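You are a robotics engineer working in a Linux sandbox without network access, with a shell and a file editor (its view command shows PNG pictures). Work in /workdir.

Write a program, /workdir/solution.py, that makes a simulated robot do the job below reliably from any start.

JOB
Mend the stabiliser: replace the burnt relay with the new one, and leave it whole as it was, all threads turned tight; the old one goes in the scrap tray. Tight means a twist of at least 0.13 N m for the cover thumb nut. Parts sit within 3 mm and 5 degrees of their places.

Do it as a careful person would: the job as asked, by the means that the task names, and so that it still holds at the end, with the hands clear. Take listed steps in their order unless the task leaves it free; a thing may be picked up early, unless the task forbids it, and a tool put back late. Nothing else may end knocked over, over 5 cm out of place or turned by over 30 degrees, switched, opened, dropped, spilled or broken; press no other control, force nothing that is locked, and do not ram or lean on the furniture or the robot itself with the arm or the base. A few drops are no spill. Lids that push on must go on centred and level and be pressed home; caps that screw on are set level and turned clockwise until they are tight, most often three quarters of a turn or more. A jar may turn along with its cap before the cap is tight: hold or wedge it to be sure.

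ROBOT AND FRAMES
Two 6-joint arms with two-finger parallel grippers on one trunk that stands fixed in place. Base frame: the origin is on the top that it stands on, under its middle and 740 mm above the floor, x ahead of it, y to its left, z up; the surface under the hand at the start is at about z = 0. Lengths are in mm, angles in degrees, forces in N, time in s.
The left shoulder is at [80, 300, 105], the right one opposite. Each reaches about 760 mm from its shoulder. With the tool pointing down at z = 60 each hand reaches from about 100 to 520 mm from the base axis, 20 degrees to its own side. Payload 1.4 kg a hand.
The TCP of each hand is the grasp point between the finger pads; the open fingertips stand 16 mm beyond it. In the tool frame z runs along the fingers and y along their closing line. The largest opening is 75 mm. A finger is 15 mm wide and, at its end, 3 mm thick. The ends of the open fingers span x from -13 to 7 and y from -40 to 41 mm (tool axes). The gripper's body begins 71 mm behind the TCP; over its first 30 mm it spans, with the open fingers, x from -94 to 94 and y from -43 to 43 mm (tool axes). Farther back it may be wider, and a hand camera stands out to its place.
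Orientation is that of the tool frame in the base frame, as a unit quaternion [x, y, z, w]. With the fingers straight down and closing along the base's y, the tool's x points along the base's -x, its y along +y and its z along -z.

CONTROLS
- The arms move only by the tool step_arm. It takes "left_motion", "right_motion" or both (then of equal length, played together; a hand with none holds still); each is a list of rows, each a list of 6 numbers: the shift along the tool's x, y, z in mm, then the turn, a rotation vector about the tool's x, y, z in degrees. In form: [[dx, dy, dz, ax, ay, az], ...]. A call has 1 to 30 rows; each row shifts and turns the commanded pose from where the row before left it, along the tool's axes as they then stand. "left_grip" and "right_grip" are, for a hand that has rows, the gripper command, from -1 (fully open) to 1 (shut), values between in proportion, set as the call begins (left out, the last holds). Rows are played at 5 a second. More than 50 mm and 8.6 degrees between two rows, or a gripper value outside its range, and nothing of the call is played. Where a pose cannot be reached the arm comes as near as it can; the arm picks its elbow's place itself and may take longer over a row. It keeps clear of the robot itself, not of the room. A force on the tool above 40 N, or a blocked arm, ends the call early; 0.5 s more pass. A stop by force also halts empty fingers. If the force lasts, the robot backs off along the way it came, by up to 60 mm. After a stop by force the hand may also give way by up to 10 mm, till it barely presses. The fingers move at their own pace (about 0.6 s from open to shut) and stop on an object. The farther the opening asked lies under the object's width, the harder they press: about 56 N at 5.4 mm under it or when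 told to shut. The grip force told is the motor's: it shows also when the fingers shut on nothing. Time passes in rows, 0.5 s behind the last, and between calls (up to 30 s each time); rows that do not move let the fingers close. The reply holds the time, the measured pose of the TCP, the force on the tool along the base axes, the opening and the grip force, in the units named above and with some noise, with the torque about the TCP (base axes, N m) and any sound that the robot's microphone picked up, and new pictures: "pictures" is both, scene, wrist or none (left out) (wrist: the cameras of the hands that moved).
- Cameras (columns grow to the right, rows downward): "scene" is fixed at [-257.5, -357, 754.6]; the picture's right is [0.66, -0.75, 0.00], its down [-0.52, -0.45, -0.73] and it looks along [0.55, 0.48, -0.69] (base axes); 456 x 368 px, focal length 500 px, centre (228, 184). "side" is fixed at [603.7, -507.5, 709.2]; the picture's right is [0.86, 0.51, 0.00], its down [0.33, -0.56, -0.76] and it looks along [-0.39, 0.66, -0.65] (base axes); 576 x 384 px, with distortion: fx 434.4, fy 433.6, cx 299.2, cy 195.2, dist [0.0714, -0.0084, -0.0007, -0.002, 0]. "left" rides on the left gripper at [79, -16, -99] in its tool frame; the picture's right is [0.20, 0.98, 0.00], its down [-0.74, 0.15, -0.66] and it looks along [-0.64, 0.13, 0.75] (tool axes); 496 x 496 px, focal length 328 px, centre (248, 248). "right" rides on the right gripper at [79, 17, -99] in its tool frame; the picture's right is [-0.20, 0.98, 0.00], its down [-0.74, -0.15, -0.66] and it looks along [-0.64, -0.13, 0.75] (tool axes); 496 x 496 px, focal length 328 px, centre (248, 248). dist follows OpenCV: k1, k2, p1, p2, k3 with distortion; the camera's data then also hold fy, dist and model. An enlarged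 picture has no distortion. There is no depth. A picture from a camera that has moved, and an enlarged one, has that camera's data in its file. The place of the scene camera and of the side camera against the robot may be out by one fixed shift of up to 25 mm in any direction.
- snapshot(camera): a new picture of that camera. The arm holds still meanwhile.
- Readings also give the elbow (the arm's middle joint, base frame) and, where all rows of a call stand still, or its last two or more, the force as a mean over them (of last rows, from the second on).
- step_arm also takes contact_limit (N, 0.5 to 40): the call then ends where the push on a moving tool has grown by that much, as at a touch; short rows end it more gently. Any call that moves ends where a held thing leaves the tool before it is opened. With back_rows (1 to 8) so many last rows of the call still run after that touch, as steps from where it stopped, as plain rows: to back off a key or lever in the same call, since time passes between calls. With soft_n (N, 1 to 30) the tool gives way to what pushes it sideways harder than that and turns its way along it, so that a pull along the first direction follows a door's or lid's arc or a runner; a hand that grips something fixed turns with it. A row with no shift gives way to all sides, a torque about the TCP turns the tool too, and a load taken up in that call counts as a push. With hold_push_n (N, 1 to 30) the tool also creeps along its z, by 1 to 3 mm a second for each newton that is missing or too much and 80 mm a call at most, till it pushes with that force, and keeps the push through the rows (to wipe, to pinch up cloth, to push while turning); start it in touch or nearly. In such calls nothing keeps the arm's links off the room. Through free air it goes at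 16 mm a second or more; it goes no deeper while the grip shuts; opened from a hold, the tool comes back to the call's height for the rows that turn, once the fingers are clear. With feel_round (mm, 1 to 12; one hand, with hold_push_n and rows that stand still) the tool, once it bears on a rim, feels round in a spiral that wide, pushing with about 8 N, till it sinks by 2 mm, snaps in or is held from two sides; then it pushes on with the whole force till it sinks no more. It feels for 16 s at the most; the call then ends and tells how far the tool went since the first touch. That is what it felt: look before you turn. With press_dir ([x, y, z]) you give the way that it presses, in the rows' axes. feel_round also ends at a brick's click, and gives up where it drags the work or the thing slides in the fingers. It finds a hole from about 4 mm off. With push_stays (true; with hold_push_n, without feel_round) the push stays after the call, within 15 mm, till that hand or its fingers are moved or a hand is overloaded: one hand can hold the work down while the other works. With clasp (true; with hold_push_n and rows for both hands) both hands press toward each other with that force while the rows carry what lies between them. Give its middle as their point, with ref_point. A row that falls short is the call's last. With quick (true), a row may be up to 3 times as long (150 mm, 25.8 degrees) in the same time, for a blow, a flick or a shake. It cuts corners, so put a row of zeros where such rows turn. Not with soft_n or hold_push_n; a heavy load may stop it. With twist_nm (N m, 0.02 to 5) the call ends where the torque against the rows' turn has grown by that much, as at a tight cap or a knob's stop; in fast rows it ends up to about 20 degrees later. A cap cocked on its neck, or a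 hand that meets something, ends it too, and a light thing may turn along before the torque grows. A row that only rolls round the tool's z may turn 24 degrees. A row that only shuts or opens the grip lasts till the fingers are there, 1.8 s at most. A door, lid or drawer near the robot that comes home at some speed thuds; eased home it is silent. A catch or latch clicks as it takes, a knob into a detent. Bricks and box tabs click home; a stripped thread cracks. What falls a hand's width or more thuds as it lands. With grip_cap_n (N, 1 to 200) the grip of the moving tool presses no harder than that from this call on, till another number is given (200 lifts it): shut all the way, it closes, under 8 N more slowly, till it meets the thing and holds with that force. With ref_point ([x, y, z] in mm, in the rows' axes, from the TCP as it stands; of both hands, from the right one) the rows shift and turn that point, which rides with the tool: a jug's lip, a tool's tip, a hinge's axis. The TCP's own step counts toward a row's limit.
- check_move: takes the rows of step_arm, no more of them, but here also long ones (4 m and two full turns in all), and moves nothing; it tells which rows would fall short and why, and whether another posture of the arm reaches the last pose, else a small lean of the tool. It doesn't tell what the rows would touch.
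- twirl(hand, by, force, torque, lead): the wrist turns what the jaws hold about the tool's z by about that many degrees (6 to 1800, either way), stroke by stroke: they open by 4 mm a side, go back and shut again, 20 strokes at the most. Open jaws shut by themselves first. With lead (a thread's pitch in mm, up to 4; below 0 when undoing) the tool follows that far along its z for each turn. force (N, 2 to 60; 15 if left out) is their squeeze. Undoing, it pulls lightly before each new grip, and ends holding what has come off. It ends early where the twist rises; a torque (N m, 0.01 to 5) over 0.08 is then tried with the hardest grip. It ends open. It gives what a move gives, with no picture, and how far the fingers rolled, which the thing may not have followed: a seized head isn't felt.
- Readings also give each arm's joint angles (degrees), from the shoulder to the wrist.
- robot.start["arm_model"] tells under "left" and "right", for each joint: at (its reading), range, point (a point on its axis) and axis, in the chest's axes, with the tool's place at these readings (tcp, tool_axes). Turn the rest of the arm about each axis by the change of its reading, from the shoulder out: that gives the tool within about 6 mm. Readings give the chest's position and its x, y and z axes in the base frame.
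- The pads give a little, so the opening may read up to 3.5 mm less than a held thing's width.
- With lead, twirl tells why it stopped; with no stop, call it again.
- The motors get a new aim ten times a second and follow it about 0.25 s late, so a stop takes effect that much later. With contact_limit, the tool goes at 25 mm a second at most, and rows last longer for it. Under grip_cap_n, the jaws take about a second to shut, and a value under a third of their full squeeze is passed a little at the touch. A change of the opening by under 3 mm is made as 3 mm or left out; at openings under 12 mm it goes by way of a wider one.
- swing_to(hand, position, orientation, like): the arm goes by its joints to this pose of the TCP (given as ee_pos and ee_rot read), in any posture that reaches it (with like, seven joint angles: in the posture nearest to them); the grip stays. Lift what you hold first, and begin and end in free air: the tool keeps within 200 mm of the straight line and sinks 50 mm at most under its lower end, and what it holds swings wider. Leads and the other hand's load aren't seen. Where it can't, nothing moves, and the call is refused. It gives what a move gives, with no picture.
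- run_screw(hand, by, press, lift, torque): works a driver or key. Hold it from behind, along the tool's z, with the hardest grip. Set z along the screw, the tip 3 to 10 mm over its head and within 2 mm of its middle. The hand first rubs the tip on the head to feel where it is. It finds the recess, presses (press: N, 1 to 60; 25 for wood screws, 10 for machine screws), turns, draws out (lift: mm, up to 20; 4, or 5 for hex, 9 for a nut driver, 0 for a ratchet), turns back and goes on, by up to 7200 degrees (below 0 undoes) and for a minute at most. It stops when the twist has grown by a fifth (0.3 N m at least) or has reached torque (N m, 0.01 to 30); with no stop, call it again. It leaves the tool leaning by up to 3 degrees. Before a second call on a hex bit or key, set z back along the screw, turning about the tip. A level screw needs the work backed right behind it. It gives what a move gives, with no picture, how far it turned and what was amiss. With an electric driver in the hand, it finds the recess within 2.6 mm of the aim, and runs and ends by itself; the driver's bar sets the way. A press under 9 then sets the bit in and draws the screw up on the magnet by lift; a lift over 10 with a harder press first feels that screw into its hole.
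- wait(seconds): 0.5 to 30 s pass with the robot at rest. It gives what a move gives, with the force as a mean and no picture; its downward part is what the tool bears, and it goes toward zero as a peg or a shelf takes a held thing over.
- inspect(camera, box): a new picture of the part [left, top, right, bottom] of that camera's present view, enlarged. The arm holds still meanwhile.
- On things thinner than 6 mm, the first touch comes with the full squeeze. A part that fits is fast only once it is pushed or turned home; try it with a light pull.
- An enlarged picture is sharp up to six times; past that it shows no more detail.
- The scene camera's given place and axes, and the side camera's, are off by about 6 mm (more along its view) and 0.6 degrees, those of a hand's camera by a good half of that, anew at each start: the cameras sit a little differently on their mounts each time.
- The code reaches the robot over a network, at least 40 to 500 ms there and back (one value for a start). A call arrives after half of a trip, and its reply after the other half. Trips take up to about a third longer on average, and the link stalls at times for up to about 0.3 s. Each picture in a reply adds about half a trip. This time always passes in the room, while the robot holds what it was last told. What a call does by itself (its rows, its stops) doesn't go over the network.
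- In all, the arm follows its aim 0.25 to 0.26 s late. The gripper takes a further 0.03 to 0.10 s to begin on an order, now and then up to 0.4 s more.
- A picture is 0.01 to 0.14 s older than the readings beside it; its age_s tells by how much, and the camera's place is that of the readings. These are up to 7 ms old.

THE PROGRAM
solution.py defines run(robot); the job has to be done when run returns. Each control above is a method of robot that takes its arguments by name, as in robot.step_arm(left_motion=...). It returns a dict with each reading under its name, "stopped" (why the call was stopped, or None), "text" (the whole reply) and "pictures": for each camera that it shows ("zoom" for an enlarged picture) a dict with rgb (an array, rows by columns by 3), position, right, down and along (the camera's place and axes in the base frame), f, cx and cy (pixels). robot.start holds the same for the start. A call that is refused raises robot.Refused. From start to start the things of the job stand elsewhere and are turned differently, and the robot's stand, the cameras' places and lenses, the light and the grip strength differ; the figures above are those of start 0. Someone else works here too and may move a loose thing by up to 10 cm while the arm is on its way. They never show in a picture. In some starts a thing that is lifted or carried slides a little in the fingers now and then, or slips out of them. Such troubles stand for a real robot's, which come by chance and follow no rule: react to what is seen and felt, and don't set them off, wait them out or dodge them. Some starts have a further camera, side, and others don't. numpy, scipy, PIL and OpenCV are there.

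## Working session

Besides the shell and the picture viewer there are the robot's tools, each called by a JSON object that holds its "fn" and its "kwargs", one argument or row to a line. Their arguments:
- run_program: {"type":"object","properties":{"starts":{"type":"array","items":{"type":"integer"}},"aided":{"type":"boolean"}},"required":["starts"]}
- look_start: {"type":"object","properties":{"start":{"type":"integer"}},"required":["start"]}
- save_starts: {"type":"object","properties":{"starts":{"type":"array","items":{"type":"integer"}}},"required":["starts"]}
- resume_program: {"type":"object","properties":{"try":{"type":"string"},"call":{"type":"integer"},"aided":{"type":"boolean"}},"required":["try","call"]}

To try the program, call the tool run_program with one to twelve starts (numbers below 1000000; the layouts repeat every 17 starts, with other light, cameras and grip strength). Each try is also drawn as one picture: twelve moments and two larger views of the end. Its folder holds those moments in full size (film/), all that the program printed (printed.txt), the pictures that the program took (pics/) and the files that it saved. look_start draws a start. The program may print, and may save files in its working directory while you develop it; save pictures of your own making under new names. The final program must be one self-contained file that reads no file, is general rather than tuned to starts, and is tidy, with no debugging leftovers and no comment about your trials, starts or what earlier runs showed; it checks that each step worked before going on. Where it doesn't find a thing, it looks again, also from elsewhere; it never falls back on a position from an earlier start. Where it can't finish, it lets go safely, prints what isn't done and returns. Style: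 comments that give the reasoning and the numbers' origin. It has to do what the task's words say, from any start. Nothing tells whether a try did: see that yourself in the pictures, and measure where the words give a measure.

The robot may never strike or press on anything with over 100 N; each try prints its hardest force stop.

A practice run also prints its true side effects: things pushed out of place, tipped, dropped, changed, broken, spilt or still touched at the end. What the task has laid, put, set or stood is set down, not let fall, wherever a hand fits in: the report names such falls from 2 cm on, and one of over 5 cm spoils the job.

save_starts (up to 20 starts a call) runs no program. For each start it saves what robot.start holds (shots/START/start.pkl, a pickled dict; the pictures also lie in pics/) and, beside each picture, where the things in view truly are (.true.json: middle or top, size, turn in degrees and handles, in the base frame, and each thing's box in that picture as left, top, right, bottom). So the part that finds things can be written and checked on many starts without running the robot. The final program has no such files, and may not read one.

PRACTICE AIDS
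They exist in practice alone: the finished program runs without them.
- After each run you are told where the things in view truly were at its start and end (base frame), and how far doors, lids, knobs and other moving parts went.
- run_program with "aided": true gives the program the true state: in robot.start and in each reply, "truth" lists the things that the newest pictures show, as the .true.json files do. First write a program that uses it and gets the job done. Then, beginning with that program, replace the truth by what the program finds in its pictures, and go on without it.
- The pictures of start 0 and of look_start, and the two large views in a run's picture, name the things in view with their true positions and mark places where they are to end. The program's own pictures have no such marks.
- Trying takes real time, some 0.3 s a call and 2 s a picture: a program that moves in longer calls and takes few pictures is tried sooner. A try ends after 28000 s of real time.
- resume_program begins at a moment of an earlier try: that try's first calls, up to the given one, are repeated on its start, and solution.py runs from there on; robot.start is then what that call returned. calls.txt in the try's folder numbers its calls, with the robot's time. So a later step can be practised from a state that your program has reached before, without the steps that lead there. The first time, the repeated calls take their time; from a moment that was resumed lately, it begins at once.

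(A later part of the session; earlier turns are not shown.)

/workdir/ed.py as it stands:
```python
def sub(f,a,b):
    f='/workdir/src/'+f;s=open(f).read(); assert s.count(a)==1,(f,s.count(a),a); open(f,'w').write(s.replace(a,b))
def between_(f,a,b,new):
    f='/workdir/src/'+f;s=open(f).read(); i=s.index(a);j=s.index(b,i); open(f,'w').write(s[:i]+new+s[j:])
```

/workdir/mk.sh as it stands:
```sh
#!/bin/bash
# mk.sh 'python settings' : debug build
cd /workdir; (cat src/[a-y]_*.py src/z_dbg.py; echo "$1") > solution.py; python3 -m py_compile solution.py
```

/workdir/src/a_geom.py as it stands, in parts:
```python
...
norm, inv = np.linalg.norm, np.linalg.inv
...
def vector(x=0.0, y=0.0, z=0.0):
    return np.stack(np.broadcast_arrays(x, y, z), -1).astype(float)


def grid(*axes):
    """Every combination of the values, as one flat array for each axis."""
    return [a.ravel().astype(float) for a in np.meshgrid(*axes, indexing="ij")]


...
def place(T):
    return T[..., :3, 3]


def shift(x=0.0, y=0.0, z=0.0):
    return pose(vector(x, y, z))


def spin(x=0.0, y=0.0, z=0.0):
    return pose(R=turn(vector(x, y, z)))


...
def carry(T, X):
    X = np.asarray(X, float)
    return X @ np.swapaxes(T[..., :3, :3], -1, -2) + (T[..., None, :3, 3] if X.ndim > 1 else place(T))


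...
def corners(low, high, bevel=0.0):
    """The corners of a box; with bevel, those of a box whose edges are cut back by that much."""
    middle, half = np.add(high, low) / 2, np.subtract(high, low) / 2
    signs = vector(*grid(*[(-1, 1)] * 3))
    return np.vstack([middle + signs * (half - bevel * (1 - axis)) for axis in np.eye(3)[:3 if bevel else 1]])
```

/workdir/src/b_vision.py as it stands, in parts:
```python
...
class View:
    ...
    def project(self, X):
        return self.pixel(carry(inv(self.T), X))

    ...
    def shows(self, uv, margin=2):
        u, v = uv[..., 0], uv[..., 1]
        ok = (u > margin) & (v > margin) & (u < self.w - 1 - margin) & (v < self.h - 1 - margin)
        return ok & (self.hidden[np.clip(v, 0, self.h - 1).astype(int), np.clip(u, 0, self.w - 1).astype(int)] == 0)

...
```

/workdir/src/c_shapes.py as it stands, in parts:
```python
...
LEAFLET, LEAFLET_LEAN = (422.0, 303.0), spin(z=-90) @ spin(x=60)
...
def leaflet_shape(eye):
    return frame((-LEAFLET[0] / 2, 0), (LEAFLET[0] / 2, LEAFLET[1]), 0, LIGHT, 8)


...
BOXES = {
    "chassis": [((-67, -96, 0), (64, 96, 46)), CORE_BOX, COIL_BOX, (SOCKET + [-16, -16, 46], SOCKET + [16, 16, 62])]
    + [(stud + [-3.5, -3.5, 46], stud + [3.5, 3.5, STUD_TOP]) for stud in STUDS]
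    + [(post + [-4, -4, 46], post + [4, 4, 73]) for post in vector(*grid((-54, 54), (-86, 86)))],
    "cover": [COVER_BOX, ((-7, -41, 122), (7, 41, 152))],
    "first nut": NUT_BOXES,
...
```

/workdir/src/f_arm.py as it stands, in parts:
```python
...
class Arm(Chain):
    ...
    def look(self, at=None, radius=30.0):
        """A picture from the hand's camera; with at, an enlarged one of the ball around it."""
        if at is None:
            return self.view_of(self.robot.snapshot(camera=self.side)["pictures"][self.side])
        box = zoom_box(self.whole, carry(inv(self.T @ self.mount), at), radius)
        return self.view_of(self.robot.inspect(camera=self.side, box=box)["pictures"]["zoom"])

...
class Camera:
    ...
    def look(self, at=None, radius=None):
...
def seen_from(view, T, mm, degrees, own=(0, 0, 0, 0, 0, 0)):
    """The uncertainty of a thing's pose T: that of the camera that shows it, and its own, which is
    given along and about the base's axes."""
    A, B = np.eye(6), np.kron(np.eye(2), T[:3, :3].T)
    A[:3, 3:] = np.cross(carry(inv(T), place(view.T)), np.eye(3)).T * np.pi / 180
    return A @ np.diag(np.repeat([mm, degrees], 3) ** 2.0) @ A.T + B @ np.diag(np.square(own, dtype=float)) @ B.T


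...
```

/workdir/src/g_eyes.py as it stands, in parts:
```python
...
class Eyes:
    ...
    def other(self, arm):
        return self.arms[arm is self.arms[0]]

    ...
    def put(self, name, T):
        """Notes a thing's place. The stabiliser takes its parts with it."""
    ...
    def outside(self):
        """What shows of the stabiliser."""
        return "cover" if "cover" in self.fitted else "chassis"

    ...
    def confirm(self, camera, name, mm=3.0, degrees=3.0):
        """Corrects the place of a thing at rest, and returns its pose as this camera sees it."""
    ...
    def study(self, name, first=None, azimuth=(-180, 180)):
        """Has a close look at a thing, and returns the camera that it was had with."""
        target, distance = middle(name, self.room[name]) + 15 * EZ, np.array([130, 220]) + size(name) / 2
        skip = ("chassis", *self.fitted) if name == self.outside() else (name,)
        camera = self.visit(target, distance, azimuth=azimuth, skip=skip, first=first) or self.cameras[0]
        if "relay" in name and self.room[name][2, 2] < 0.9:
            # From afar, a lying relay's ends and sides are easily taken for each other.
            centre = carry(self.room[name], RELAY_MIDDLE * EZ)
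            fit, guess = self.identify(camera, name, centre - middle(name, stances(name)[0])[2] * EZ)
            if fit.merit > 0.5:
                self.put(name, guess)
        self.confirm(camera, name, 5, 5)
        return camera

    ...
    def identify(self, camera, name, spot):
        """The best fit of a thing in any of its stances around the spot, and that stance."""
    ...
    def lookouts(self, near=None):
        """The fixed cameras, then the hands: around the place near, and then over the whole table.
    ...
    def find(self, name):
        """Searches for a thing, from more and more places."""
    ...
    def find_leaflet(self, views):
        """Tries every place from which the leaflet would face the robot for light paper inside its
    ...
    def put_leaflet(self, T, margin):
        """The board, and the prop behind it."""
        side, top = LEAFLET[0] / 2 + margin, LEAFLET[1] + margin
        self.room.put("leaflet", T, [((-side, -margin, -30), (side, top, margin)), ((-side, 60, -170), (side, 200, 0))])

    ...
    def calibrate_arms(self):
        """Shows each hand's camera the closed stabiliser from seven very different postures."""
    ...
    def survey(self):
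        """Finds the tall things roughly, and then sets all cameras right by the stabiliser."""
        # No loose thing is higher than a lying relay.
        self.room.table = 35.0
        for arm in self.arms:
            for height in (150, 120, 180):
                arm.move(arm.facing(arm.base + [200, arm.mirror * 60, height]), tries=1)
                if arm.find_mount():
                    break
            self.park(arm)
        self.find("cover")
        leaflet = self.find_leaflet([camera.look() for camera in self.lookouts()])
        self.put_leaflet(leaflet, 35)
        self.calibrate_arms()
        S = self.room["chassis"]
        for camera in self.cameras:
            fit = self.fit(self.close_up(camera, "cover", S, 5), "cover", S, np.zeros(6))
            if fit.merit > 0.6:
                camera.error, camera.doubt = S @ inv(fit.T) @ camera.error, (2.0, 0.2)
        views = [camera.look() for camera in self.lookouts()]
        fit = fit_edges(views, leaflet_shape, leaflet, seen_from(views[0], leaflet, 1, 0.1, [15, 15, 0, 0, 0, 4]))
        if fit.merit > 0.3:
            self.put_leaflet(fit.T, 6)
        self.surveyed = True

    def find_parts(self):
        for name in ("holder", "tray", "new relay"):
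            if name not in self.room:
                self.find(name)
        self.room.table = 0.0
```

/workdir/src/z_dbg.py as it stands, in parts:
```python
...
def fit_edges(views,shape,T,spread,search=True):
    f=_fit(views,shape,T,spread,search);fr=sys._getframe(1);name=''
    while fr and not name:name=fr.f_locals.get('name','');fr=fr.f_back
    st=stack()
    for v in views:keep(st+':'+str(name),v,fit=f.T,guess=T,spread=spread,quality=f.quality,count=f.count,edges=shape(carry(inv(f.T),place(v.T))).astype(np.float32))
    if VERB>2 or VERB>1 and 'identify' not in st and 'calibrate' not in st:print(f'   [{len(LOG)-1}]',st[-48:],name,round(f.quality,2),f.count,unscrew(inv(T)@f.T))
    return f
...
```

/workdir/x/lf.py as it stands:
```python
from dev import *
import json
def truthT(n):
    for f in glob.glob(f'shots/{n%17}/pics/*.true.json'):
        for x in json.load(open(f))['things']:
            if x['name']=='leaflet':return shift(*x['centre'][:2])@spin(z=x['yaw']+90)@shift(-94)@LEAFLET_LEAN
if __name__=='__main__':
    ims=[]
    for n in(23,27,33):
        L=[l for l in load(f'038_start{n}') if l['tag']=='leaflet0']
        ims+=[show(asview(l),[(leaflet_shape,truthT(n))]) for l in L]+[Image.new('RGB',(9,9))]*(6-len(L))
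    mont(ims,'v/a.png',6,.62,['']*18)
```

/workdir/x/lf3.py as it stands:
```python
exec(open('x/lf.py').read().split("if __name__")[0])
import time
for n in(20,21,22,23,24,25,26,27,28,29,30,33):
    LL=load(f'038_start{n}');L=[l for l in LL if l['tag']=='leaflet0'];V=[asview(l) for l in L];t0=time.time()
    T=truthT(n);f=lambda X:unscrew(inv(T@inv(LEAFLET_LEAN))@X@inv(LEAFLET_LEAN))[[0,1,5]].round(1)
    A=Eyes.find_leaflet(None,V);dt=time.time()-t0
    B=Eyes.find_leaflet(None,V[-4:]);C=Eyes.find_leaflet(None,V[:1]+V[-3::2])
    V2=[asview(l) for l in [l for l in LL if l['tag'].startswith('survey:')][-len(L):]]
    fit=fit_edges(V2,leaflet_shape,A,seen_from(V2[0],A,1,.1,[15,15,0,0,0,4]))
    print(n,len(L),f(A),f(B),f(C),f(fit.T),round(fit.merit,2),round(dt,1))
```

```bash
cd /workdir && python3 - <<'E'
from ed import *
between_('g_eyes.py','    def find_leaflet','    def put_leaflet','''    def find_leaflet(self, views):
        """Tries every place from which the leaflet would face the robot for light paper inside its
        border and none outside. 22 mm to either side allow for the cameras' errors."""
        x, y, yaw = grid(np.arange(240, 640, 14), np.arange(-420, 421, 14), np.arange(-48, 49, 6))
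        poses = shift(x, y) @ spin(z=yaw) @ LEAFLET_LEAN
        border, score = leaflet_shape(None)[::5], np.zeros(len(poses))
        for view in views:
            light = np.log(ndimage.grey_closing(view.rgb.mean(2), 9) + 12)
            rings = []
            for way in (22, 8, -22, -45):
                uv = view.project(carry(poses, border[:, :3] + way * border[:, 6:9]))
                u, v = np.clip(uv, 0, [view.w - 1, view.h - 1]).astype(int).transpose(2, 0, 1)
                rings.append(np.where(view.shows(uv), light[v, u], np.nan))
            step = np.fmax(*rings[:2]) - np.fmax(*rings[2:])
            front = carry(inv(poses), place(view.T))[:, 2] > 0
            score += front * np.nansum(np.clip((step - 0.1) / 0.4, -1, 1), 1)
        return poses[score.argmax()]

''')
E
python3 -c "exec(open('x/lf3.py').read())"
```

```text
20 6 [-4.3 -1.7 -4. ] [-4.3 -1.7 -4. ] [-4.3 -1.7 -4. ] [2.4 0.2 0.1] 0.65 1.9
21 6 [ 10.4 -10.7  -3. ] [166.4 -23.5  15. ] [ 23.9 -14.3  -3. ] [-0.4  1.1 -0.3] 0.61 1.8
22 6 [-1.9  2.6 -1. ] [-1.9  2.6 -1. ] [-1.9  2.6 -1. ] [-2.1  1.1 -0.4] 0.53 1.8
23 6 [13.1 28.2 -5. ] [13.1 28.2 -5. ] [13.1 28.2 -5. ] [ 2.4 -0.5 -0.2] 0.57 1.7
24 6 [5.3 2.6 2. ] [ 14.9 -14.8   2. ] [ 14.9 -14.8   2. ] [-0.5 -1.6 -0.1] 0.68 1.8
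25 6 [-1.1 -1.6 -2. ] [-1.1 -1.6 -2. ] [-1.1 -1.6 -2. ] [2.5 0.3 0.1] 0.69 1.8
26 6 [ -0.3 -11.6   7. ] [ -0.3 -11.6   7. ] [ -0.3 -11.6   7. ] [3.2 0.1 0.9] 0.75 1.8
27 6 [-12.3 -16.6   3. ] [ 1.  -1.9 -3. ] [ 1.  -1.9 -3. ] [ 1.3  3.5 -0.5] 0.67 1.8
28 6 [ 5.5 -6.4  3. ] [-22.4  -4.9   3. ] [ 5.5 -6.4  3. ] [ 0.2 -1.7  0.5] 0.7 1.8
29 6 [-2.7  7.9 -1. ] [ 6.  -9.9  5. ] [ 6.  -9.9  5. ] [ 0.4 -2.3 -0. ] 0.62 1.8
30 6 [  9.2 -11.5   1. ] [-32.6 -26.2  13. ] [ 23.2 -11.2   1. ] [-3.1  0.5  0.3] 0.64 1.8
33 6 [-10.2 -12.2  -1. ] [ 4.   1.6 -1. ] [ 4.   1.6 -1. ] [ 2.2 -2.4 -0.4] 0.55 1.7
```

```bash
cd /workdir && python3 - <<'E'
from ed import *
between_('g_eyes.py','''        if "relay" in name and self.room[name][2, 2] < 0.9:''','''        self.confirm(camera, name, 5, 5)
        return camera''','''        if name == "tray" or "relay" in name and self.room[name][2, 2] < 0.9:
            # From afar, the ends and sides of these are easily taken for each other.
            low = carry(self.room[name], corners(*BOXES[name][0]))[:, 2].min()
            fit, guess = self.identify(camera, name, vector(*target[:2], low))
            if fit.merit > 0.5:
                self.put(name, guess)
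''')
between_('g_eyes.py','''        leaflet = self.find_leaflet([camera''','''        self.calibrate_arms()''','''        self.put_leaflet(self.find_leaflet([camera.look() for camera in self.lookouts()]), 35)
''')
between_('g_eyes.py','''        fit = fit_edges(views, leaflet_shape''','''        self.room.table = 0.0''','''        leaflet = self.find_leaflet(views)
        fit = fit_edges(views, leaflet_shape, leaflet, seen_from(views[0], leaflet, 1, 0.1, [15, 15, 0, 0, 0, 4]))
        self.put_leaflet(*(fit.T, 6) if fit.merit > 0.35 else (leaflet, 25))
        self.surveyed = True

    def find_parts(self):
        names = ("holder", "tray", "new relay")
        for name in names:
            if name not in self.room:
                self.find(name)
        for name in names:
            self.study(name)
''')
E
sed -n '/def survey/,$p' src/g_eyes.py; ./mk.sh 'TRIES=4'
```

```text
    def survey(self):
        """Finds the tall things roughly, and then sets all cameras right by the stabiliser."""
        # No loose thing is higher than a lying relay.
        self.room.table = 35.0
        for arm in self.arms:
            for height in (150, 120, 180):
                arm.move(arm.facing(arm.base + [200, arm.mirror * 60, height]), tries=1)
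                if arm.find_mount():
                    break
            self.park(arm)
        self.find("cover")
        self.put_leaflet(self.find_leaflet([camera.look() for camera in self.lookouts()]), 35)
        self.calibrate_arms()
        S = self.room["chassis"]
        for camera in self.cameras:
            fit = self.fit(self.close_up(camera, "cover", S, 5), "cover", S, np.zeros(6))
            if fit.merit > 0.6:
                camera.error, camera.doubt = S @ inv(fit.T) @ camera.error, (2.0, 0.2)
        views = [camera.look() for camera in self.lookouts()]
        leaflet = self.find_leaflet(views)
        fit = fit_edges(views, leaflet_shape, leaflet, seen_from(views[0], leaflet, 1, 0.1, [15, 15, 0, 0, 0, 4]))
        self.put_leaflet(*(fit.T, 6) if fit.merit > 0.35 else (leaflet, 25))
        self.surveyed = True

    def find_parts(self):
        names = ("holder", "tray", "new relay")
        for name in names:
            if name not in self.room:
                self.find(name)
        for name in names:
            self.study(name)
        self.room.table = 0.0
```

{"fn": "run_program", "kwargs": {
  "starts": [35,36,40,41,42,43,44,45,46,47,49,50],
  "aided": true
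}}

```text
start 35: the program crashed; ended at 508 s after 345 calls; force stops 0; side effects: wj relay burnt is still touched; picture: runs/039_start35/film.png
truly, at the start (base frame, mm): stabiliser cover middle [203.0, 60.0, 99.0], turned -90.0 degrees; new relay middle [7.0, 127.0, 18.0], turned -131.0 degrees; cover thumb nut middle [239.0, -12.0, 129.0], turned -90.0 degrees; cover thumb nut middle [167.0, 132.0, 129.0], turned -90.0 degrees; scrap top [188.0, -170.0, 4.0], turned -90.0 degrees; scrap tray middle [188.0, -170.0, 13.0], turned -90.0 degrees; relay holder middle [173.0, 260.0, 10.0], turned -90.0 degrees; leaflet middle [470.0, -48.0, 133.0], turned -104.0 degrees; voltage stabiliser middle [203.0, 60.0, 67.0], turned -90.0 degrees
truly, at the end (base frame, mm): stabiliser cover middle [450.0, 499.0, 53.0], turned 0.0 degrees; new relay middle [7.0, 127.0, 18.0], turned -131.0 degrees; cover thumb nut middle [448.0, -400.0, 7.0], turned -80.0 degrees; cover thumb nut middle [349.0, 249.0, 7.0], turned -24.0 degrees; burnt relay middle [192.0, -167.0, 169.0], turned 91.0 degrees; scrap top [188.0, -170.0, 4.0], turned -90.0 degrees; scrap tray middle [188.0, -170.0, 13.0], turned -90.0 degrees; relay holder middle [173.0, 260.0, 10.0], turned -90.0 degrees; voltage stabiliser middle [203.0, 60.0, 67.0], turned -90.0 degrees; leaflet middle [470.0, -48.0, 133.0], turned -104.0 degrees
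498.9 Trouble: the right arm would meet the robot's body.
503.7 Trouble: there is no place for the burnt relay.
508.0 Trouble: there is no place for the burnt relay.
508.0 Trouble: there is no place for the burnt relay.
508.0 NOT DONE put it in the scrap tray
Traceback (most recent call last):
  File "solution.py", line 2051, in run
    try:job.attempt(step,TRIES)
        ~~~~~~~~~~~^^^^^^^^^^^^
  File "solution.py", line 1941, in attempt
    raise trouble
  File "solution.py", line 1936, in attempt
    self.recover(trouble)
    ~~~~~~~~~~~~^^^^^^^^^
  File "solution.py", line 1925, in recover
    self.retreat()
    ~~~~~~~~~~~~^^
  File "solution.py", line 1628, in retreat
    self.put_aside(arm)
    ~~~~~~~~~~~~~~^^^^^
  File "solution.py", line 1550, in put_aside
    raise Stuck(f"there is no place for the {name}")
<run_path>.Stuck: there is no place for the burnt relay

During handling of the above exception, another exception occurred:

Traceback (most recent call last):
  File "solution.py", line 2053, in run
    print('NOT DONE',words);print(traceback.format_exc(limit=-4));job.retreat();return
                                                                  ~~~~~~~~~~~^^
  File "solution.py", line 1628, in retreat
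    self.put_aside(arm)
    ~~~~~~~~~~~~~~^^^^^
  File "solution.py", line 1550, in put_aside
    raise Stuck(f"there is no place for the {name}")
<run_path>.Stuck: there is no place for the burnt relay

start 36: the program ran to its end; ended at 1020 s after 742 calls; force stops 0; side effects: none; picture: runs/039_start36/film.png
truly, at the start (base frame, mm): stabiliser cover middle [253.0, -90.0, 99.0], turned -90.0 degrees; new relay middle [22.0, -100.0, 18.0], turned -1.0 degrees; cover thumb nut middle [289.0, -162.0, 129.0], turned -90.0 degrees; cover thumb nut middle [217.0, -18.0, 129.0], turned -90.0 degrees; scrap top [238.0, -320.0, 4.0], turned -90.0 degrees; scrap tray middle [238.0, -320.0, 13.0], turned -90.0 degrees; voltage stabiliser middle [253.0, -90.0, 67.0], turned -90.0 degrees; leaflet middle [493.0, -136.0, 133.0], turned -109.0 degrees; relay holder middle [223.0, 110.0, 10.0], turned -90.0 degrees
truly, at the end (base frame, mm): stabiliser cover middle [252.0, -91.0, 99.0], turned -90.0 degrees; new relay middle [241.0, -136.0, 81.0], turned -90.0 degrees; cover thumb nut middle [289.0, -162.0, 128.0], turned -106.0 degrees; cover thumb nut middle [217.0, -18.0, 128.0], turned -78.0 degrees; burnt relay middle [241.0, -324.0, 22.0], turned -43.0 degrees; scrap top [239.0, -320.0, 4.0], turned -90.0 degrees; scrap tray middle [239.0, -320.0, 13.0], turned -90.0 degrees; relay holder middle [225.0, 110.0, 10.0], turned -90.0 degrees; voltage stabiliser middle [253.0, -90.0, 67.0], turned -90.0 degrees; leaflet middle [493.0, -136.0, 133.0], turned -109.0 degrees
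1020.4 == END call 742 t 1020.4 real 1029

start 40: the program ran to its end; ended at 1167 s after 774 calls; force stops 0; side effects: none; picture: runs/039_start40/film.png
truly, at the start (base frame, mm): stabiliser cover middle [253.0, -90.0, 99.0], turned -90.0 degrees; new relay middle [44.0, 100.0, 18.0], turned -78.0 degrees; cover thumb nut middle [289.0, -162.0, 129.0], turned -90.0 degrees; cover thumb nut middle [217.0, -18.0, 129.0], turned -90.0 degrees; scrap top [238.0, -320.0, 4.0], turned -90.0 degrees; scrap tray middle [238.0, -320.0, 13.0], turned -90.0 degrees; voltage stabiliser middle [253.0, -90.0, 67.0], turned -90.0 degrees; relay holder middle [223.0, 110.0, 10.0], turned -90.0 degrees; leaflet middle [533.0, 7.0, 133.0], turned -85.0 degrees
truly, at the end (base frame, mm): stabiliser cover middle [254.0, -89.0, 99.0], turned -90.0 degrees; new relay middle [241.0, -136.0, 81.0], turned -90.0 degrees; cover thumb nut middle [289.0, -162.0, 128.0], turned -105.0 degrees; cover thumb nut middle [217.0, -18.0, 128.0], turned -63.0 degrees; burnt relay middle [242.0, -314.0, 22.0], turned -122.0 degrees; scrap top [238.0, -320.0, 4.0], turned -90.0 degrees; scrap tray middle [238.0, -320.0, 13.0], turned -90.0 degrees; relay holder middle [223.0, 111.0, 10.0], turned -90.0 degrees; voltage stabiliser middle [253.0, -90.0, 67.0], turned -90.0 degrees
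585.9 Trouble: the left arm would meet the robot's body.
616.5 Trouble: the left arm would meet the robot's body.
1166.7 == END call 774 t 1166.7 real 1145

start 41: the program crashed; ended at 379 s after 265 calls; force stops 0; side effects: wj cover is still touched; picture: runs/039_start41/film.png
truly, at the start (base frame, mm): stabiliser cover middle [253.0, -90.0, 99.0], turned -90.0 degrees; new relay middle [229.0, 220.0, 18.0], turned 128.0 degrees; cover thumb nut middle [289.0, -162.0, 129.0], turned -90.0 degrees; cover thumb nut middle [217.0, -18.0, 129.0], turned -90.0 degrees; scrap top [238.0, -320.0, 4.0], turned -90.0 degrees; leaflet middle [522.0, -188.0, 133.0], turned -74.0 degrees; scrap tray middle [238.0, -320.0, 13.0], turned -90.0 degrees; voltage stabiliser middle [253.0, -90.0, 67.0], turned -90.0 degrees; relay holder middle [223.0, 110.0, 10.0], turned -90.0 degrees
truly, at the end (base frame, mm): stabiliser cover middle [253.0, -90.0, 226.0], turned -90.0 degrees; new relay middle [229.0, 220.0, 18.0], turned 128.0 degrees; cover thumb nut middle [399.0, -498.0, 7.0], turned -99.0 degrees; cover thumb nut middle [349.0, 100.0, 7.0], turned 0.0 degrees; burnt relay middle [241.0, -136.0, 81.0], turned -90.0 degrees; scrap top [238.0, -320.0, 4.0], turned -90.0 degrees; voltage stabiliser middle [253.0, -90.0, 67.0], turned -90.0 degrees; relay holder middle [223.0, 110.0, 10.0], turned -90.0 degrees; leaflet middle [522.0, -188.0, 133.0], turned -74.0 degrees; scrap tray middle [238.0, -320.0, 13.0], turned -90.0 degrees
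374.4 Trouble: there is no place for the cover.
375.6 Trouble: there is no place for the cover.
376.7 Trouble: there is no place for the cover.
377.9 Trouble: there is no place for the cover.
377.9 NOT DONE take the cover off
Traceback (most recent call last):
  File "solution.py", line 2051, in run
    try:job.attempt(step,TRIES)
        ~~~~~~~~~~~^^^^^^^^^^^^
  File "solution.py", line 1941, in attempt
    raise trouble
  File "solution.py", line 1936, in attempt
    self.recover(trouble)
    ~~~~~~~~~~~~^^^^^^^^^
  File "solution.py", line 1925, in recover
    self.retreat()
    ~~~~~~~~~~~~^^
  File "solution.py", line 1628, in retreat
    self.put_aside(arm)
    ~~~~~~~~~~~~~~^^^^^
  File "solution.py", line 1550, in put_aside
    raise Stuck(f"there is no place for the {name}")
<run_path>.Stuck: there is no place for the cover

During handling of the above exception, another exception occurred:

Traceback (most recent call last):
  File "solution.py", line 2053, in run
    print('NOT DONE',words);print(traceback.format_exc(limit=-4));job.retreat();return
                                                                  ~~~~~~~~~~~^^
  File "solution.py", line 1628, in retreat
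    self.put_aside(arm)
    ~~~~~~~~~~~~~~^^^^^
  File "solution.py", line 1550, in put_aside
    raise Stuck(f"there is no place for the {name}")
<run_path>.Stuck: there is no place for the cover

start 42: the program ran to its end; ended at 1232 s after 717 calls; force stops 0; side effects: none; picture: runs/039_start42/film.png
truly, at the start (base frame, mm): stabiliser cover middle [203.0, 10.0, 99.0], turned -90.0 degrees; new relay middle [329.0, -51.0, 18.0], turned -89.0 degrees; cover thumb nut middle [239.0, -62.0, 129.0], turned -90.0 degrees; cover thumb nut middle [167.0, 82.0, 129.0], turned -90.0 degrees; scrap top [188.0, -220.0, 4.0], turned -90.0 degrees; scrap tray middle [188.0, -220.0, 13.0], turned -90.0 degrees; relay holder middle [173.0, 210.0, 10.0], turned -90.0 degrees; leaflet middle [531.0, 65.0, 133.0], turned -94.0 degrees; voltage stabiliser middle [203.0, 10.0, 67.0], turned -90.0 degrees
truly, at the end (base frame, mm): stabiliser cover middle [202.0, 9.0, 99.0], turned -90.0 degrees; new relay middle [191.0, -36.0, 81.0], turned -90.0 degrees; cover thumb nut middle [239.0, -62.0, 129.0], turned 104.0 degrees; cover thumb nut middle [167.0, 82.0, 128.0], turned -66.0 degrees; burnt relay middle [190.0, -208.0, 22.0], turned 180.0 degrees; scrap top [188.0, -219.0, 4.0], turned -90.0 degrees; scrap tray middle [188.0, -219.0, 13.0], turned -90.0 degrees; relay holder middle [173.0, 213.0, 10.0], turned -90.0 degrees; voltage stabiliser middle [203.0, 10.0, 67.0], turned -90.0 degrees; leaflet middle [531.0, 65.0, 133.0], turned -94.0 degrees
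1231.8 == END call 717 t 1231.8 real 1202

start 43: the program crashed; ended at 584 s after 350 calls; force stops 0; side effects: wj relay burnt is still touched; picture: runs/039_start43/film.png
truly, at the start (base frame, mm): stabiliser cover middle [253.0, 10.0, 99.0], turned -90.0 degrees; new relay middle [303.0, 280.0, 18.0], turned 1.0 degrees; cover thumb nut middle [289.0, -62.0, 129.0], turned -90.0 degrees; cover thumb nut middle [217.0, 82.0, 129.0], turned -90.0 degrees; scrap top [238.0, -220.0, 4.0], turned -90.0 degrees; scrap tray middle [238.0, -220.0, 13.0], turned -90.0 degrees; relay holder middle [223.0, 210.0, 10.0], turned -90.0 degrees; voltage stabiliser middle [253.0, 10.0, 67.0], turned -90.0 degrees; leaflet middle [601.0, -28.0, 133.0], turned -97.0 degrees
truly, at the end (base frame, mm): stabiliser cover middle [300.0, -500.0, 53.0], turned 180.0 degrees; new relay middle [303.0, 280.0, 18.0], turned 1.0 degrees; cover thumb nut middle [399.0, -300.0, 7.0], turned -79.0 degrees; cover thumb nut middle [398.0, 149.0, 7.0], turned 10.0 degrees; burnt relay middle [245.0, -30.0, 206.0], turned -89.0 degrees; scrap top [238.0, -220.0, 4.0], turned -90.0 degrees; voltage stabiliser middle [253.0, 10.0, 67.0], turned -90.0 degrees; relay holder middle [223.0, 210.0, 10.0], turned -90.0 degrees; scrap tray middle [238.0, -220.0, 13.0], turned -90.0 degrees; leaflet middle [601.0, -28.0, 133.0], turned -97.0 degrees
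559.0 Trouble: the left arm found no free way.
583.7 Trouble: there is no place for the burnt relay.
583.7 Trouble: there is no place for the burnt relay.
583.7 Trouble: there is no place for the burnt relay.
583.7 NOT DONE pull the burnt relay
Traceback (most recent call last):
  File "solution.py", line 2051, in run
    try:job.attempt(step,TRIES)
        ~~~~~~~~~~~^^^^^^^^^^^^
  File "solution.py", line 1941, in attempt
    raise trouble
  File "solution.py", line 1936, in attempt
    self.recover(trouble)
    ~~~~~~~~~~~~^^^^^^^^^
  File "solution.py", line 1925, in recover
    self.retreat()
    ~~~~~~~~~~~~^^
  File "solution.py", line 1628, in retreat
    self.put_aside(arm)
    ~~~~~~~~~~~~~~^^^^^
  File "solution.py", line 1550, in put_aside
    raise Stuck(f"there is no place for the {name}")
<run_path>.Stuck: there is no place for the burnt relay

During handling of the above exception, another exception occurred:

Traceback (most recent call last):
  File "solution.py", line 2053, in run
    print('NOT DONE',words);print(traceback.format_exc(limit=-4));job.retreat();return
                                                                  ~~~~~~~~~~~^^
  File "solution.py", line 1628, in retreat
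    self.put_aside(arm)
    ~~~~~~~~~~~~~~^^^^^
  File "solution.py", line 1550, in put_aside
    raise Stuck(f"there is no place for the {name}")
<run_path>.Stuck: there is no place for the burnt relay

start 44: the program ran to its end; ended at 1166 s after 724 calls; force stops 0; side effects: none; picture: runs/039_start44/film.png
truly, at the start (base frame, mm): stabiliser cover middle [203.0, 60.0, 99.0], turned -90.0 degrees; new relay middle [263.0, 338.0, 18.0], turned 153.0 degrees; cover thumb nut middle [239.0, -12.0, 129.0], turned -90.0 degrees; cover thumb nut middle [167.0, 132.0, 129.0], turned -90.0 degrees; scrap top [188.0, -170.0, 4.0], turned -90.0 degrees; relay holder middle [173.0, 260.0, 10.0], turned -90.0 degrees; leaflet middle [515.0, 53.0, 133.0], turned -93.0 degrees; scrap tray middle [188.0, -170.0, 13.0], turned -90.0 degrees; voltage stabiliser middle [203.0, 60.0, 67.0], turned -90.0 degrees
truly, at the end (base frame, mm): stabiliser cover middle [202.0, 61.0, 99.0], turned -90.0 degrees; new relay middle [191.0, 14.0, 81.0], turned -91.0 degrees; cover thumb nut middle [239.0, -12.0, 128.0], turned 101.0 degrees; cover thumb nut middle [167.0, 132.0, 129.0], turned -133.0 degrees; scrap top [189.0, -170.0, 4.0], turned -90.0 degrees; relay holder middle [173.0, 263.0, 10.0], turned -90.0 degrees; scrap tray middle [189.0, -170.0, 13.0], turned -90.0 degrees; voltage stabiliser middle [203.0, 60.0, 67.0], turned -90.0 degrees; leaflet middle [515.0, 53.0, 133.0], turned -93.0 degrees
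1165.7 == END call 724 t 1165.7 real 1138

start 45: the program crashed; ended at 390 s after 261 calls; force stops 0; side effects: wj cover is still touched; picture: runs/039_start45/film.png
truly, at the start (base frame, mm): stabiliser cover middle [253.0, -90.0, 99.0], turned -90.0 degrees; new relay middle [109.0, 83.0, 18.0], turned 164.0 degrees; cover thumb nut middle [289.0, -162.0, 129.0], turned -90.0 degrees; cover thumb nut middle [217.0, -18.0, 129.0], turned -90.0 degrees; scrap top [238.0, -320.0, 4.0], turned -90.0 degrees; scrap tray middle [238.0, -320.0, 13.0], turned -90.0 degrees; voltage stabiliser middle [253.0, -90.0, 67.0], turned -90.0 degrees; relay holder middle [223.0, 110.0, 10.0], turned -90.0 degrees; leaflet middle [580.0, -45.0, 133.0], turned -87.0 degrees
truly, at the end (base frame, mm): stabiliser cover middle [253.0, -91.0, 225.0], turned -90.0 degrees; new relay middle [109.0, 83.0, 18.0], turned 164.0 degrees; cover thumb nut middle [450.0, -398.0, 7.0], turned -80.0 degrees; cover thumb nut middle [399.0, -300.0, 7.0], turned -78.0 degrees; burnt relay middle [241.0, -136.0, 81.0], turned -90.0 degrees; scrap top [238.0, -320.0, 4.0], turned -90.0 degrees; voltage stabiliser middle [253.0, -90.0, 67.0], turned -90.0 degrees; relay holder middle [223.0, 110.0, 10.0], turned -90.0 degrees; scrap tray middle [238.0, -320.0, 13.0], turned -90.0 degrees; leaflet middle [580.0, -45.0, 133.0], turned -87.0 degrees
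385.0 Trouble: there is no place for the cover.
386.2 Trouble: there is no place for the cover.
387.3 Trouble: there is no place for the cover.
388.5 Trouble: there is no place for the cover.
388.5 NOT DONE take the cover off
Traceback (most recent call last):
  File "solution.py", line 2051, in run
    try:job.attempt(step,TRIES)
        ~~~~~~~~~~~^^^^^^^^^^^^
  File "solution.py", line 1941, in attempt
    raise trouble
  File "solution.py", line 1936, in attempt
    self.recover(trouble)
    ~~~~~~~~~~~~^^^^^^^^^
  File "solution.py", line 1925, in recover
    self.retreat()
    ~~~~~~~~~~~~^^
  File "solution.py", line 1628, in retreat
    self.put_aside(arm)
    ~~~~~~~~~~~~~~^^^^^
  File "solution.py", line 1550, in put_aside
    raise Stuck(f"there is no place for the {name}")
<run_path>.Stuck: there is no place for the cover

During handling of the above exception, another exception occurred:

Traceback (most recent call last):
  File "solution.py", line 2053, in run
    print('NOT DONE',words);print(traceback.format_exc(limit=-4));job.retreat();return
                                                                  ~~~~~~~~~~~^^
  File "solution.py", line 1628, in retreat
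    self.put_aside(arm)
    ~~~~~~~~~~~~~~^^^^^
  File "solution.py", line 1550, in put_aside
    raise Stuck(f"there is no place for the {name}")
<run_path>.Stuck: there is no place for the cover

start 46: the program ran to its end; ended at 797 s after 490 calls; force stops 0; side effects: none; picture: runs/039_start46/film.png
truly, at the start (base frame, mm): stabiliser cover middle [253.0, 10.0, 99.0], turned -90.0 degrees; new relay middle [104.0, 117.0, 18.0], turned 0.0 degrees; cover thumb nut middle [289.0, -62.0, 129.0], turned -90.0 degrees; cover thumb nut middle [217.0, 82.0, 129.0], turned -90.0 degrees; scrap top [238.0, -220.0, 4.0], turned -90.0 degrees; scrap tray middle [238.0, -220.0, 13.0], turned -90.0 degrees; relay holder middle [223.0, 210.0, 10.0], turned -90.0 degrees; leaflet middle [572.0, 52.0, 133.0], turned -71.0 degrees; voltage stabiliser middle [253.0, 10.0, 67.0], turned -90.0 degrees
truly, at the end (base frame, mm): 
460.8 Trouble: the cover slipped out of the fingers.
748.5 Trouble: the new relay slipped out of the fingers.
769.0 Trouble: no hand can take the new relay to its place.
779.3 Trouble: no hand can take the new relay to its place.
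789.4 Trouble: no hand can take the new relay to its place.
789.4 NOT DONE plug the new relay in

start 47: the program crashed; ended at 443 s after 256 calls; force stops 0; side effects: wj cover is still touched; picture: runs/039_start47/film.png
truly, at the start (base frame, mm): stabiliser cover middle [203.0, 60.0, 99.0], turned -90.0 degrees; new relay middle [284.0, 257.0, 18.0], turned -14.0 degrees; cover thumb nut middle [239.0, -12.0, 129.0], turned -90.0 degrees; cover thumb nut middle [167.0, 132.0, 129.0], turned -90.0 degrees; scrap top [188.0, -170.0, 4.0], turned -90.0 degrees; relay holder middle [173.0, 260.0, 10.0], turned -90.0 degrees; leaflet middle [451.0, 164.0, 133.0], turned -91.0 degrees; voltage stabiliser middle [203.0, 60.0, 67.0], turned -90.0 degrees; scrap tray middle [188.0, -170.0, 13.0], turned -90.0 degrees
truly, at the end (base frame, mm): stabiliser cover middle [203.0, 59.0, 227.0], turned -90.0 degrees; new relay middle [284.0, 257.0, 18.0], turned -14.0 degrees; cover thumb nut middle [449.0, 498.0, 7.0], turned 7.0 degrees; cover thumb nut middle [250.0, 396.0, 7.0], turned 8.0 degrees; burnt relay middle [191.0, 14.0, 81.0], turned -90.0 degrees; scrap top [188.0, -170.0, 4.0], turned -90.0 degrees; voltage stabiliser middle [203.0, 60.0, 67.0], turned -90.0 degrees; scrap tray middle [188.0, -170.0, 13.0], turned -90.0 degrees; leaflet middle [451.0, 164.0, 133.0], turned -91.0 degrees; relay holder middle [173.0, 260.0, 10.0], turned -90.0 degrees
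436.9 Trouble: there is no place for the cover.
438.2 Trouble: there is no place for the cover.
439.6 Trouble: there is no place for the cover.
441.1 Trouble: there is no place for the cover.
441.1 NOT DONE take the cover off
Traceback (most recent call last):
  File "solution.py", line 2051, in run
    try:job.attempt(step,TRIES)
        ~~~~~~~~~~~^^^^^^^^^^^^
  File "solution.py", line 1941, in attempt
    raise trouble
  File "solution.py", line 1936, in attempt
    self.recover(trouble)
    ~~~~~~~~~~~~^^^^^^^^^
  File "solution.py", line 1925, in recover
    self.retreat()
    ~~~~~~~~~~~~^^
  File "solution.py", line 1628, in retreat
    self.put_aside(arm)
    ~~~~~~~~~~~~~~^^^^^
  File "solution.py", line 1550, in put_aside
    raise Stuck(f"there is no place for the {name}")
<run_path>.Stuck: there is no place for the cover

During handling of the above exception, another exception occurred:

Traceback (most recent call last):
  File "solution.py", line 2053, in run
    print('NOT DONE',words);print(traceback.format_exc(limit=-4));job.retreat();return
                                                                  ~~~~~~~~~~~^^
  File "solution.py", line 1628, in retreat
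    self.put_aside(arm)
    ~~~~~~~~~~~~~~^^^^^
  File "solution.py", line 1550, in put_aside
    raise Stuck(f"there is no place for the {name}")
<run_path>.Stuck: there is no place for the cover

start 49: the program ran to its end; ended at 1019 s after 669 calls; force stops 0; side effects: none; picture: runs/039_start49/film.png
truly, at the start (base frame, mm): stabiliser cover middle [253.0, 10.0, 99.0], turned -90.0 degrees; new relay middle [131.0, 231.0, 18.0], turned -5.0 degrees; cover thumb nut middle [289.0, -62.0, 129.0], turned -90.0 degrees; cover thumb nut middle [217.0, 82.0, 129.0], turned -90.0 degrees; scrap top [238.0, -220.0, 4.0], turned -90.0 degrees; scrap tray middle [238.0, -220.0, 13.0], turned -90.0 degrees; leaflet middle [499.0, -105.0, 133.0], turned -85.0 degrees; relay holder middle [223.0, 210.0, 10.0], turned -90.0 degrees; voltage stabiliser middle [253.0, 10.0, 67.0], turned -90.0 degrees
truly, at the end (base frame, mm): stabiliser cover middle [253.0, 11.0, 99.0], turned -90.0 degrees; new relay middle [241.0, -36.0, 81.0], turned -90.0 degrees; cover thumb nut middle [289.0, -62.0, 128.0], turned 42.0 degrees; cover thumb nut middle [217.0, 82.0, 128.0], turned -53.0 degrees; burnt relay middle [238.0, -212.0, 22.0], turned -90.0 degrees; scrap top [238.0, -219.0, 4.0], turned -90.0 degrees; scrap tray middle [238.0, -219.0, 13.0], turned -90.0 degrees; relay holder middle [224.0, 211.0, 10.0], turned -90.0 degrees; leaflet middle [499.0, -105.0, 133.0], turned -85.0 degrees; voltage stabiliser middle [253.0, 10.0, 67.0], turned -90.0 degrees
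1019.0 == END call 669 t 1019.0 real 1021

start 50: the program ran to its end; ended at 871 s after 475 calls; force stops 0; side effects: none; picture: runs/039_start50/film.png
truly, at the start (base frame, mm): stabiliser cover middle [253.0, -90.0, 99.0], turned -90.0 degrees; new relay middle [94.0, 168.0, 18.0], turned 178.0 degrees; cover thumb nut middle [289.0, -162.0, 129.0], turned -90.0 degrees; cover thumb nut middle [217.0, -18.0, 129.0], turned -90.0 degrees; scrap top [238.0, -320.0, 4.0], turned -90.0 degrees; leaflet middle [470.0, -42.0, 133.0], turned -89.0 degrees; voltage stabiliser middle [253.0, -90.0, 67.0], turned -90.0 degrees; scrap tray middle [238.0, -320.0, 13.0], turned -90.0 degrees; relay holder middle [107.0, 120.0, 10.0], turned -87.0 degrees
truly, at the end (base frame, mm): stabiliser cover middle [449.0, 451.0, 53.0], turned -20.0 degrees; new relay middle [94.0, 168.0, 18.0], turned 178.0 degrees; cover thumb nut middle [400.0, -398.0, 7.0], turned -78.0 degrees; cover thumb nut middle [250.0, 101.0, 7.0], turned 1.0 degrees; burnt relay middle [241.0, -315.0, 22.0], turned 165.0 degrees; scrap top [239.0, -319.0, 4.0], turned -90.0 degrees; scrap tray middle [239.0, -319.0, 13.0], turned -90.0 degrees; voltage stabiliser middle [253.0, -90.0, 67.0], turned -90.0 degrees; relay holder middle [107.0, 120.0, 10.0], turned -87.0 degrees; leaflet middle [470.0, -42.0, 133.0], turned -89.0 degrees
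612.8 Trouble: the left arm would meet the robot's body.
618.0 Trouble: the left arm found no free way.
774.9 Trouble: the left arm would meet the robot's body.
802.8 Trouble: the left arm would meet the robot's body.
834.4 Trouble: the left arm would meet the robot's body.
862.8 Trouble: the left arm would meet the robot's body.
862.8 NOT DONE plug the new relay in
```

```bash
cd /workdir; ls; wc -l src/*.py; ls runs | tail -20; cat mk.sh
```

```text
__pycache__
dev.py
ed.py
kin.py
mk.sh
mont.py
off.py
old
pics
runs
shots
solution.py
src
start0
v
viz.py
x
    94 src/a_geom.py
   263 src/b_vision.py
   176 src/c_shapes.py
    69 src/d_chain.py
   101 src/e_room.py
   427 src/f_arm.py
   286 src/g_eyes.py
   213 src/h_hands.py
   325 src/k_job.py
   102 src/z_dbg.py
  2056 total
038_start24
038_start25
038_start26
038_start27
038_start28
038_start29
038_start30
038_start33
039_start35
039_start36
039_start40
039_start41
039_start42
039_start43
039_start44
039_start45
039_start46
039_start47
039_start49
039_start50
#!/bin/bash
# mk.sh 'python settings' : debug build
cd /workdir; (cat src/[a-y]_*.py src/z_dbg.py; echo "$1") > solution.py; python3 -m py_compile solution.py
```

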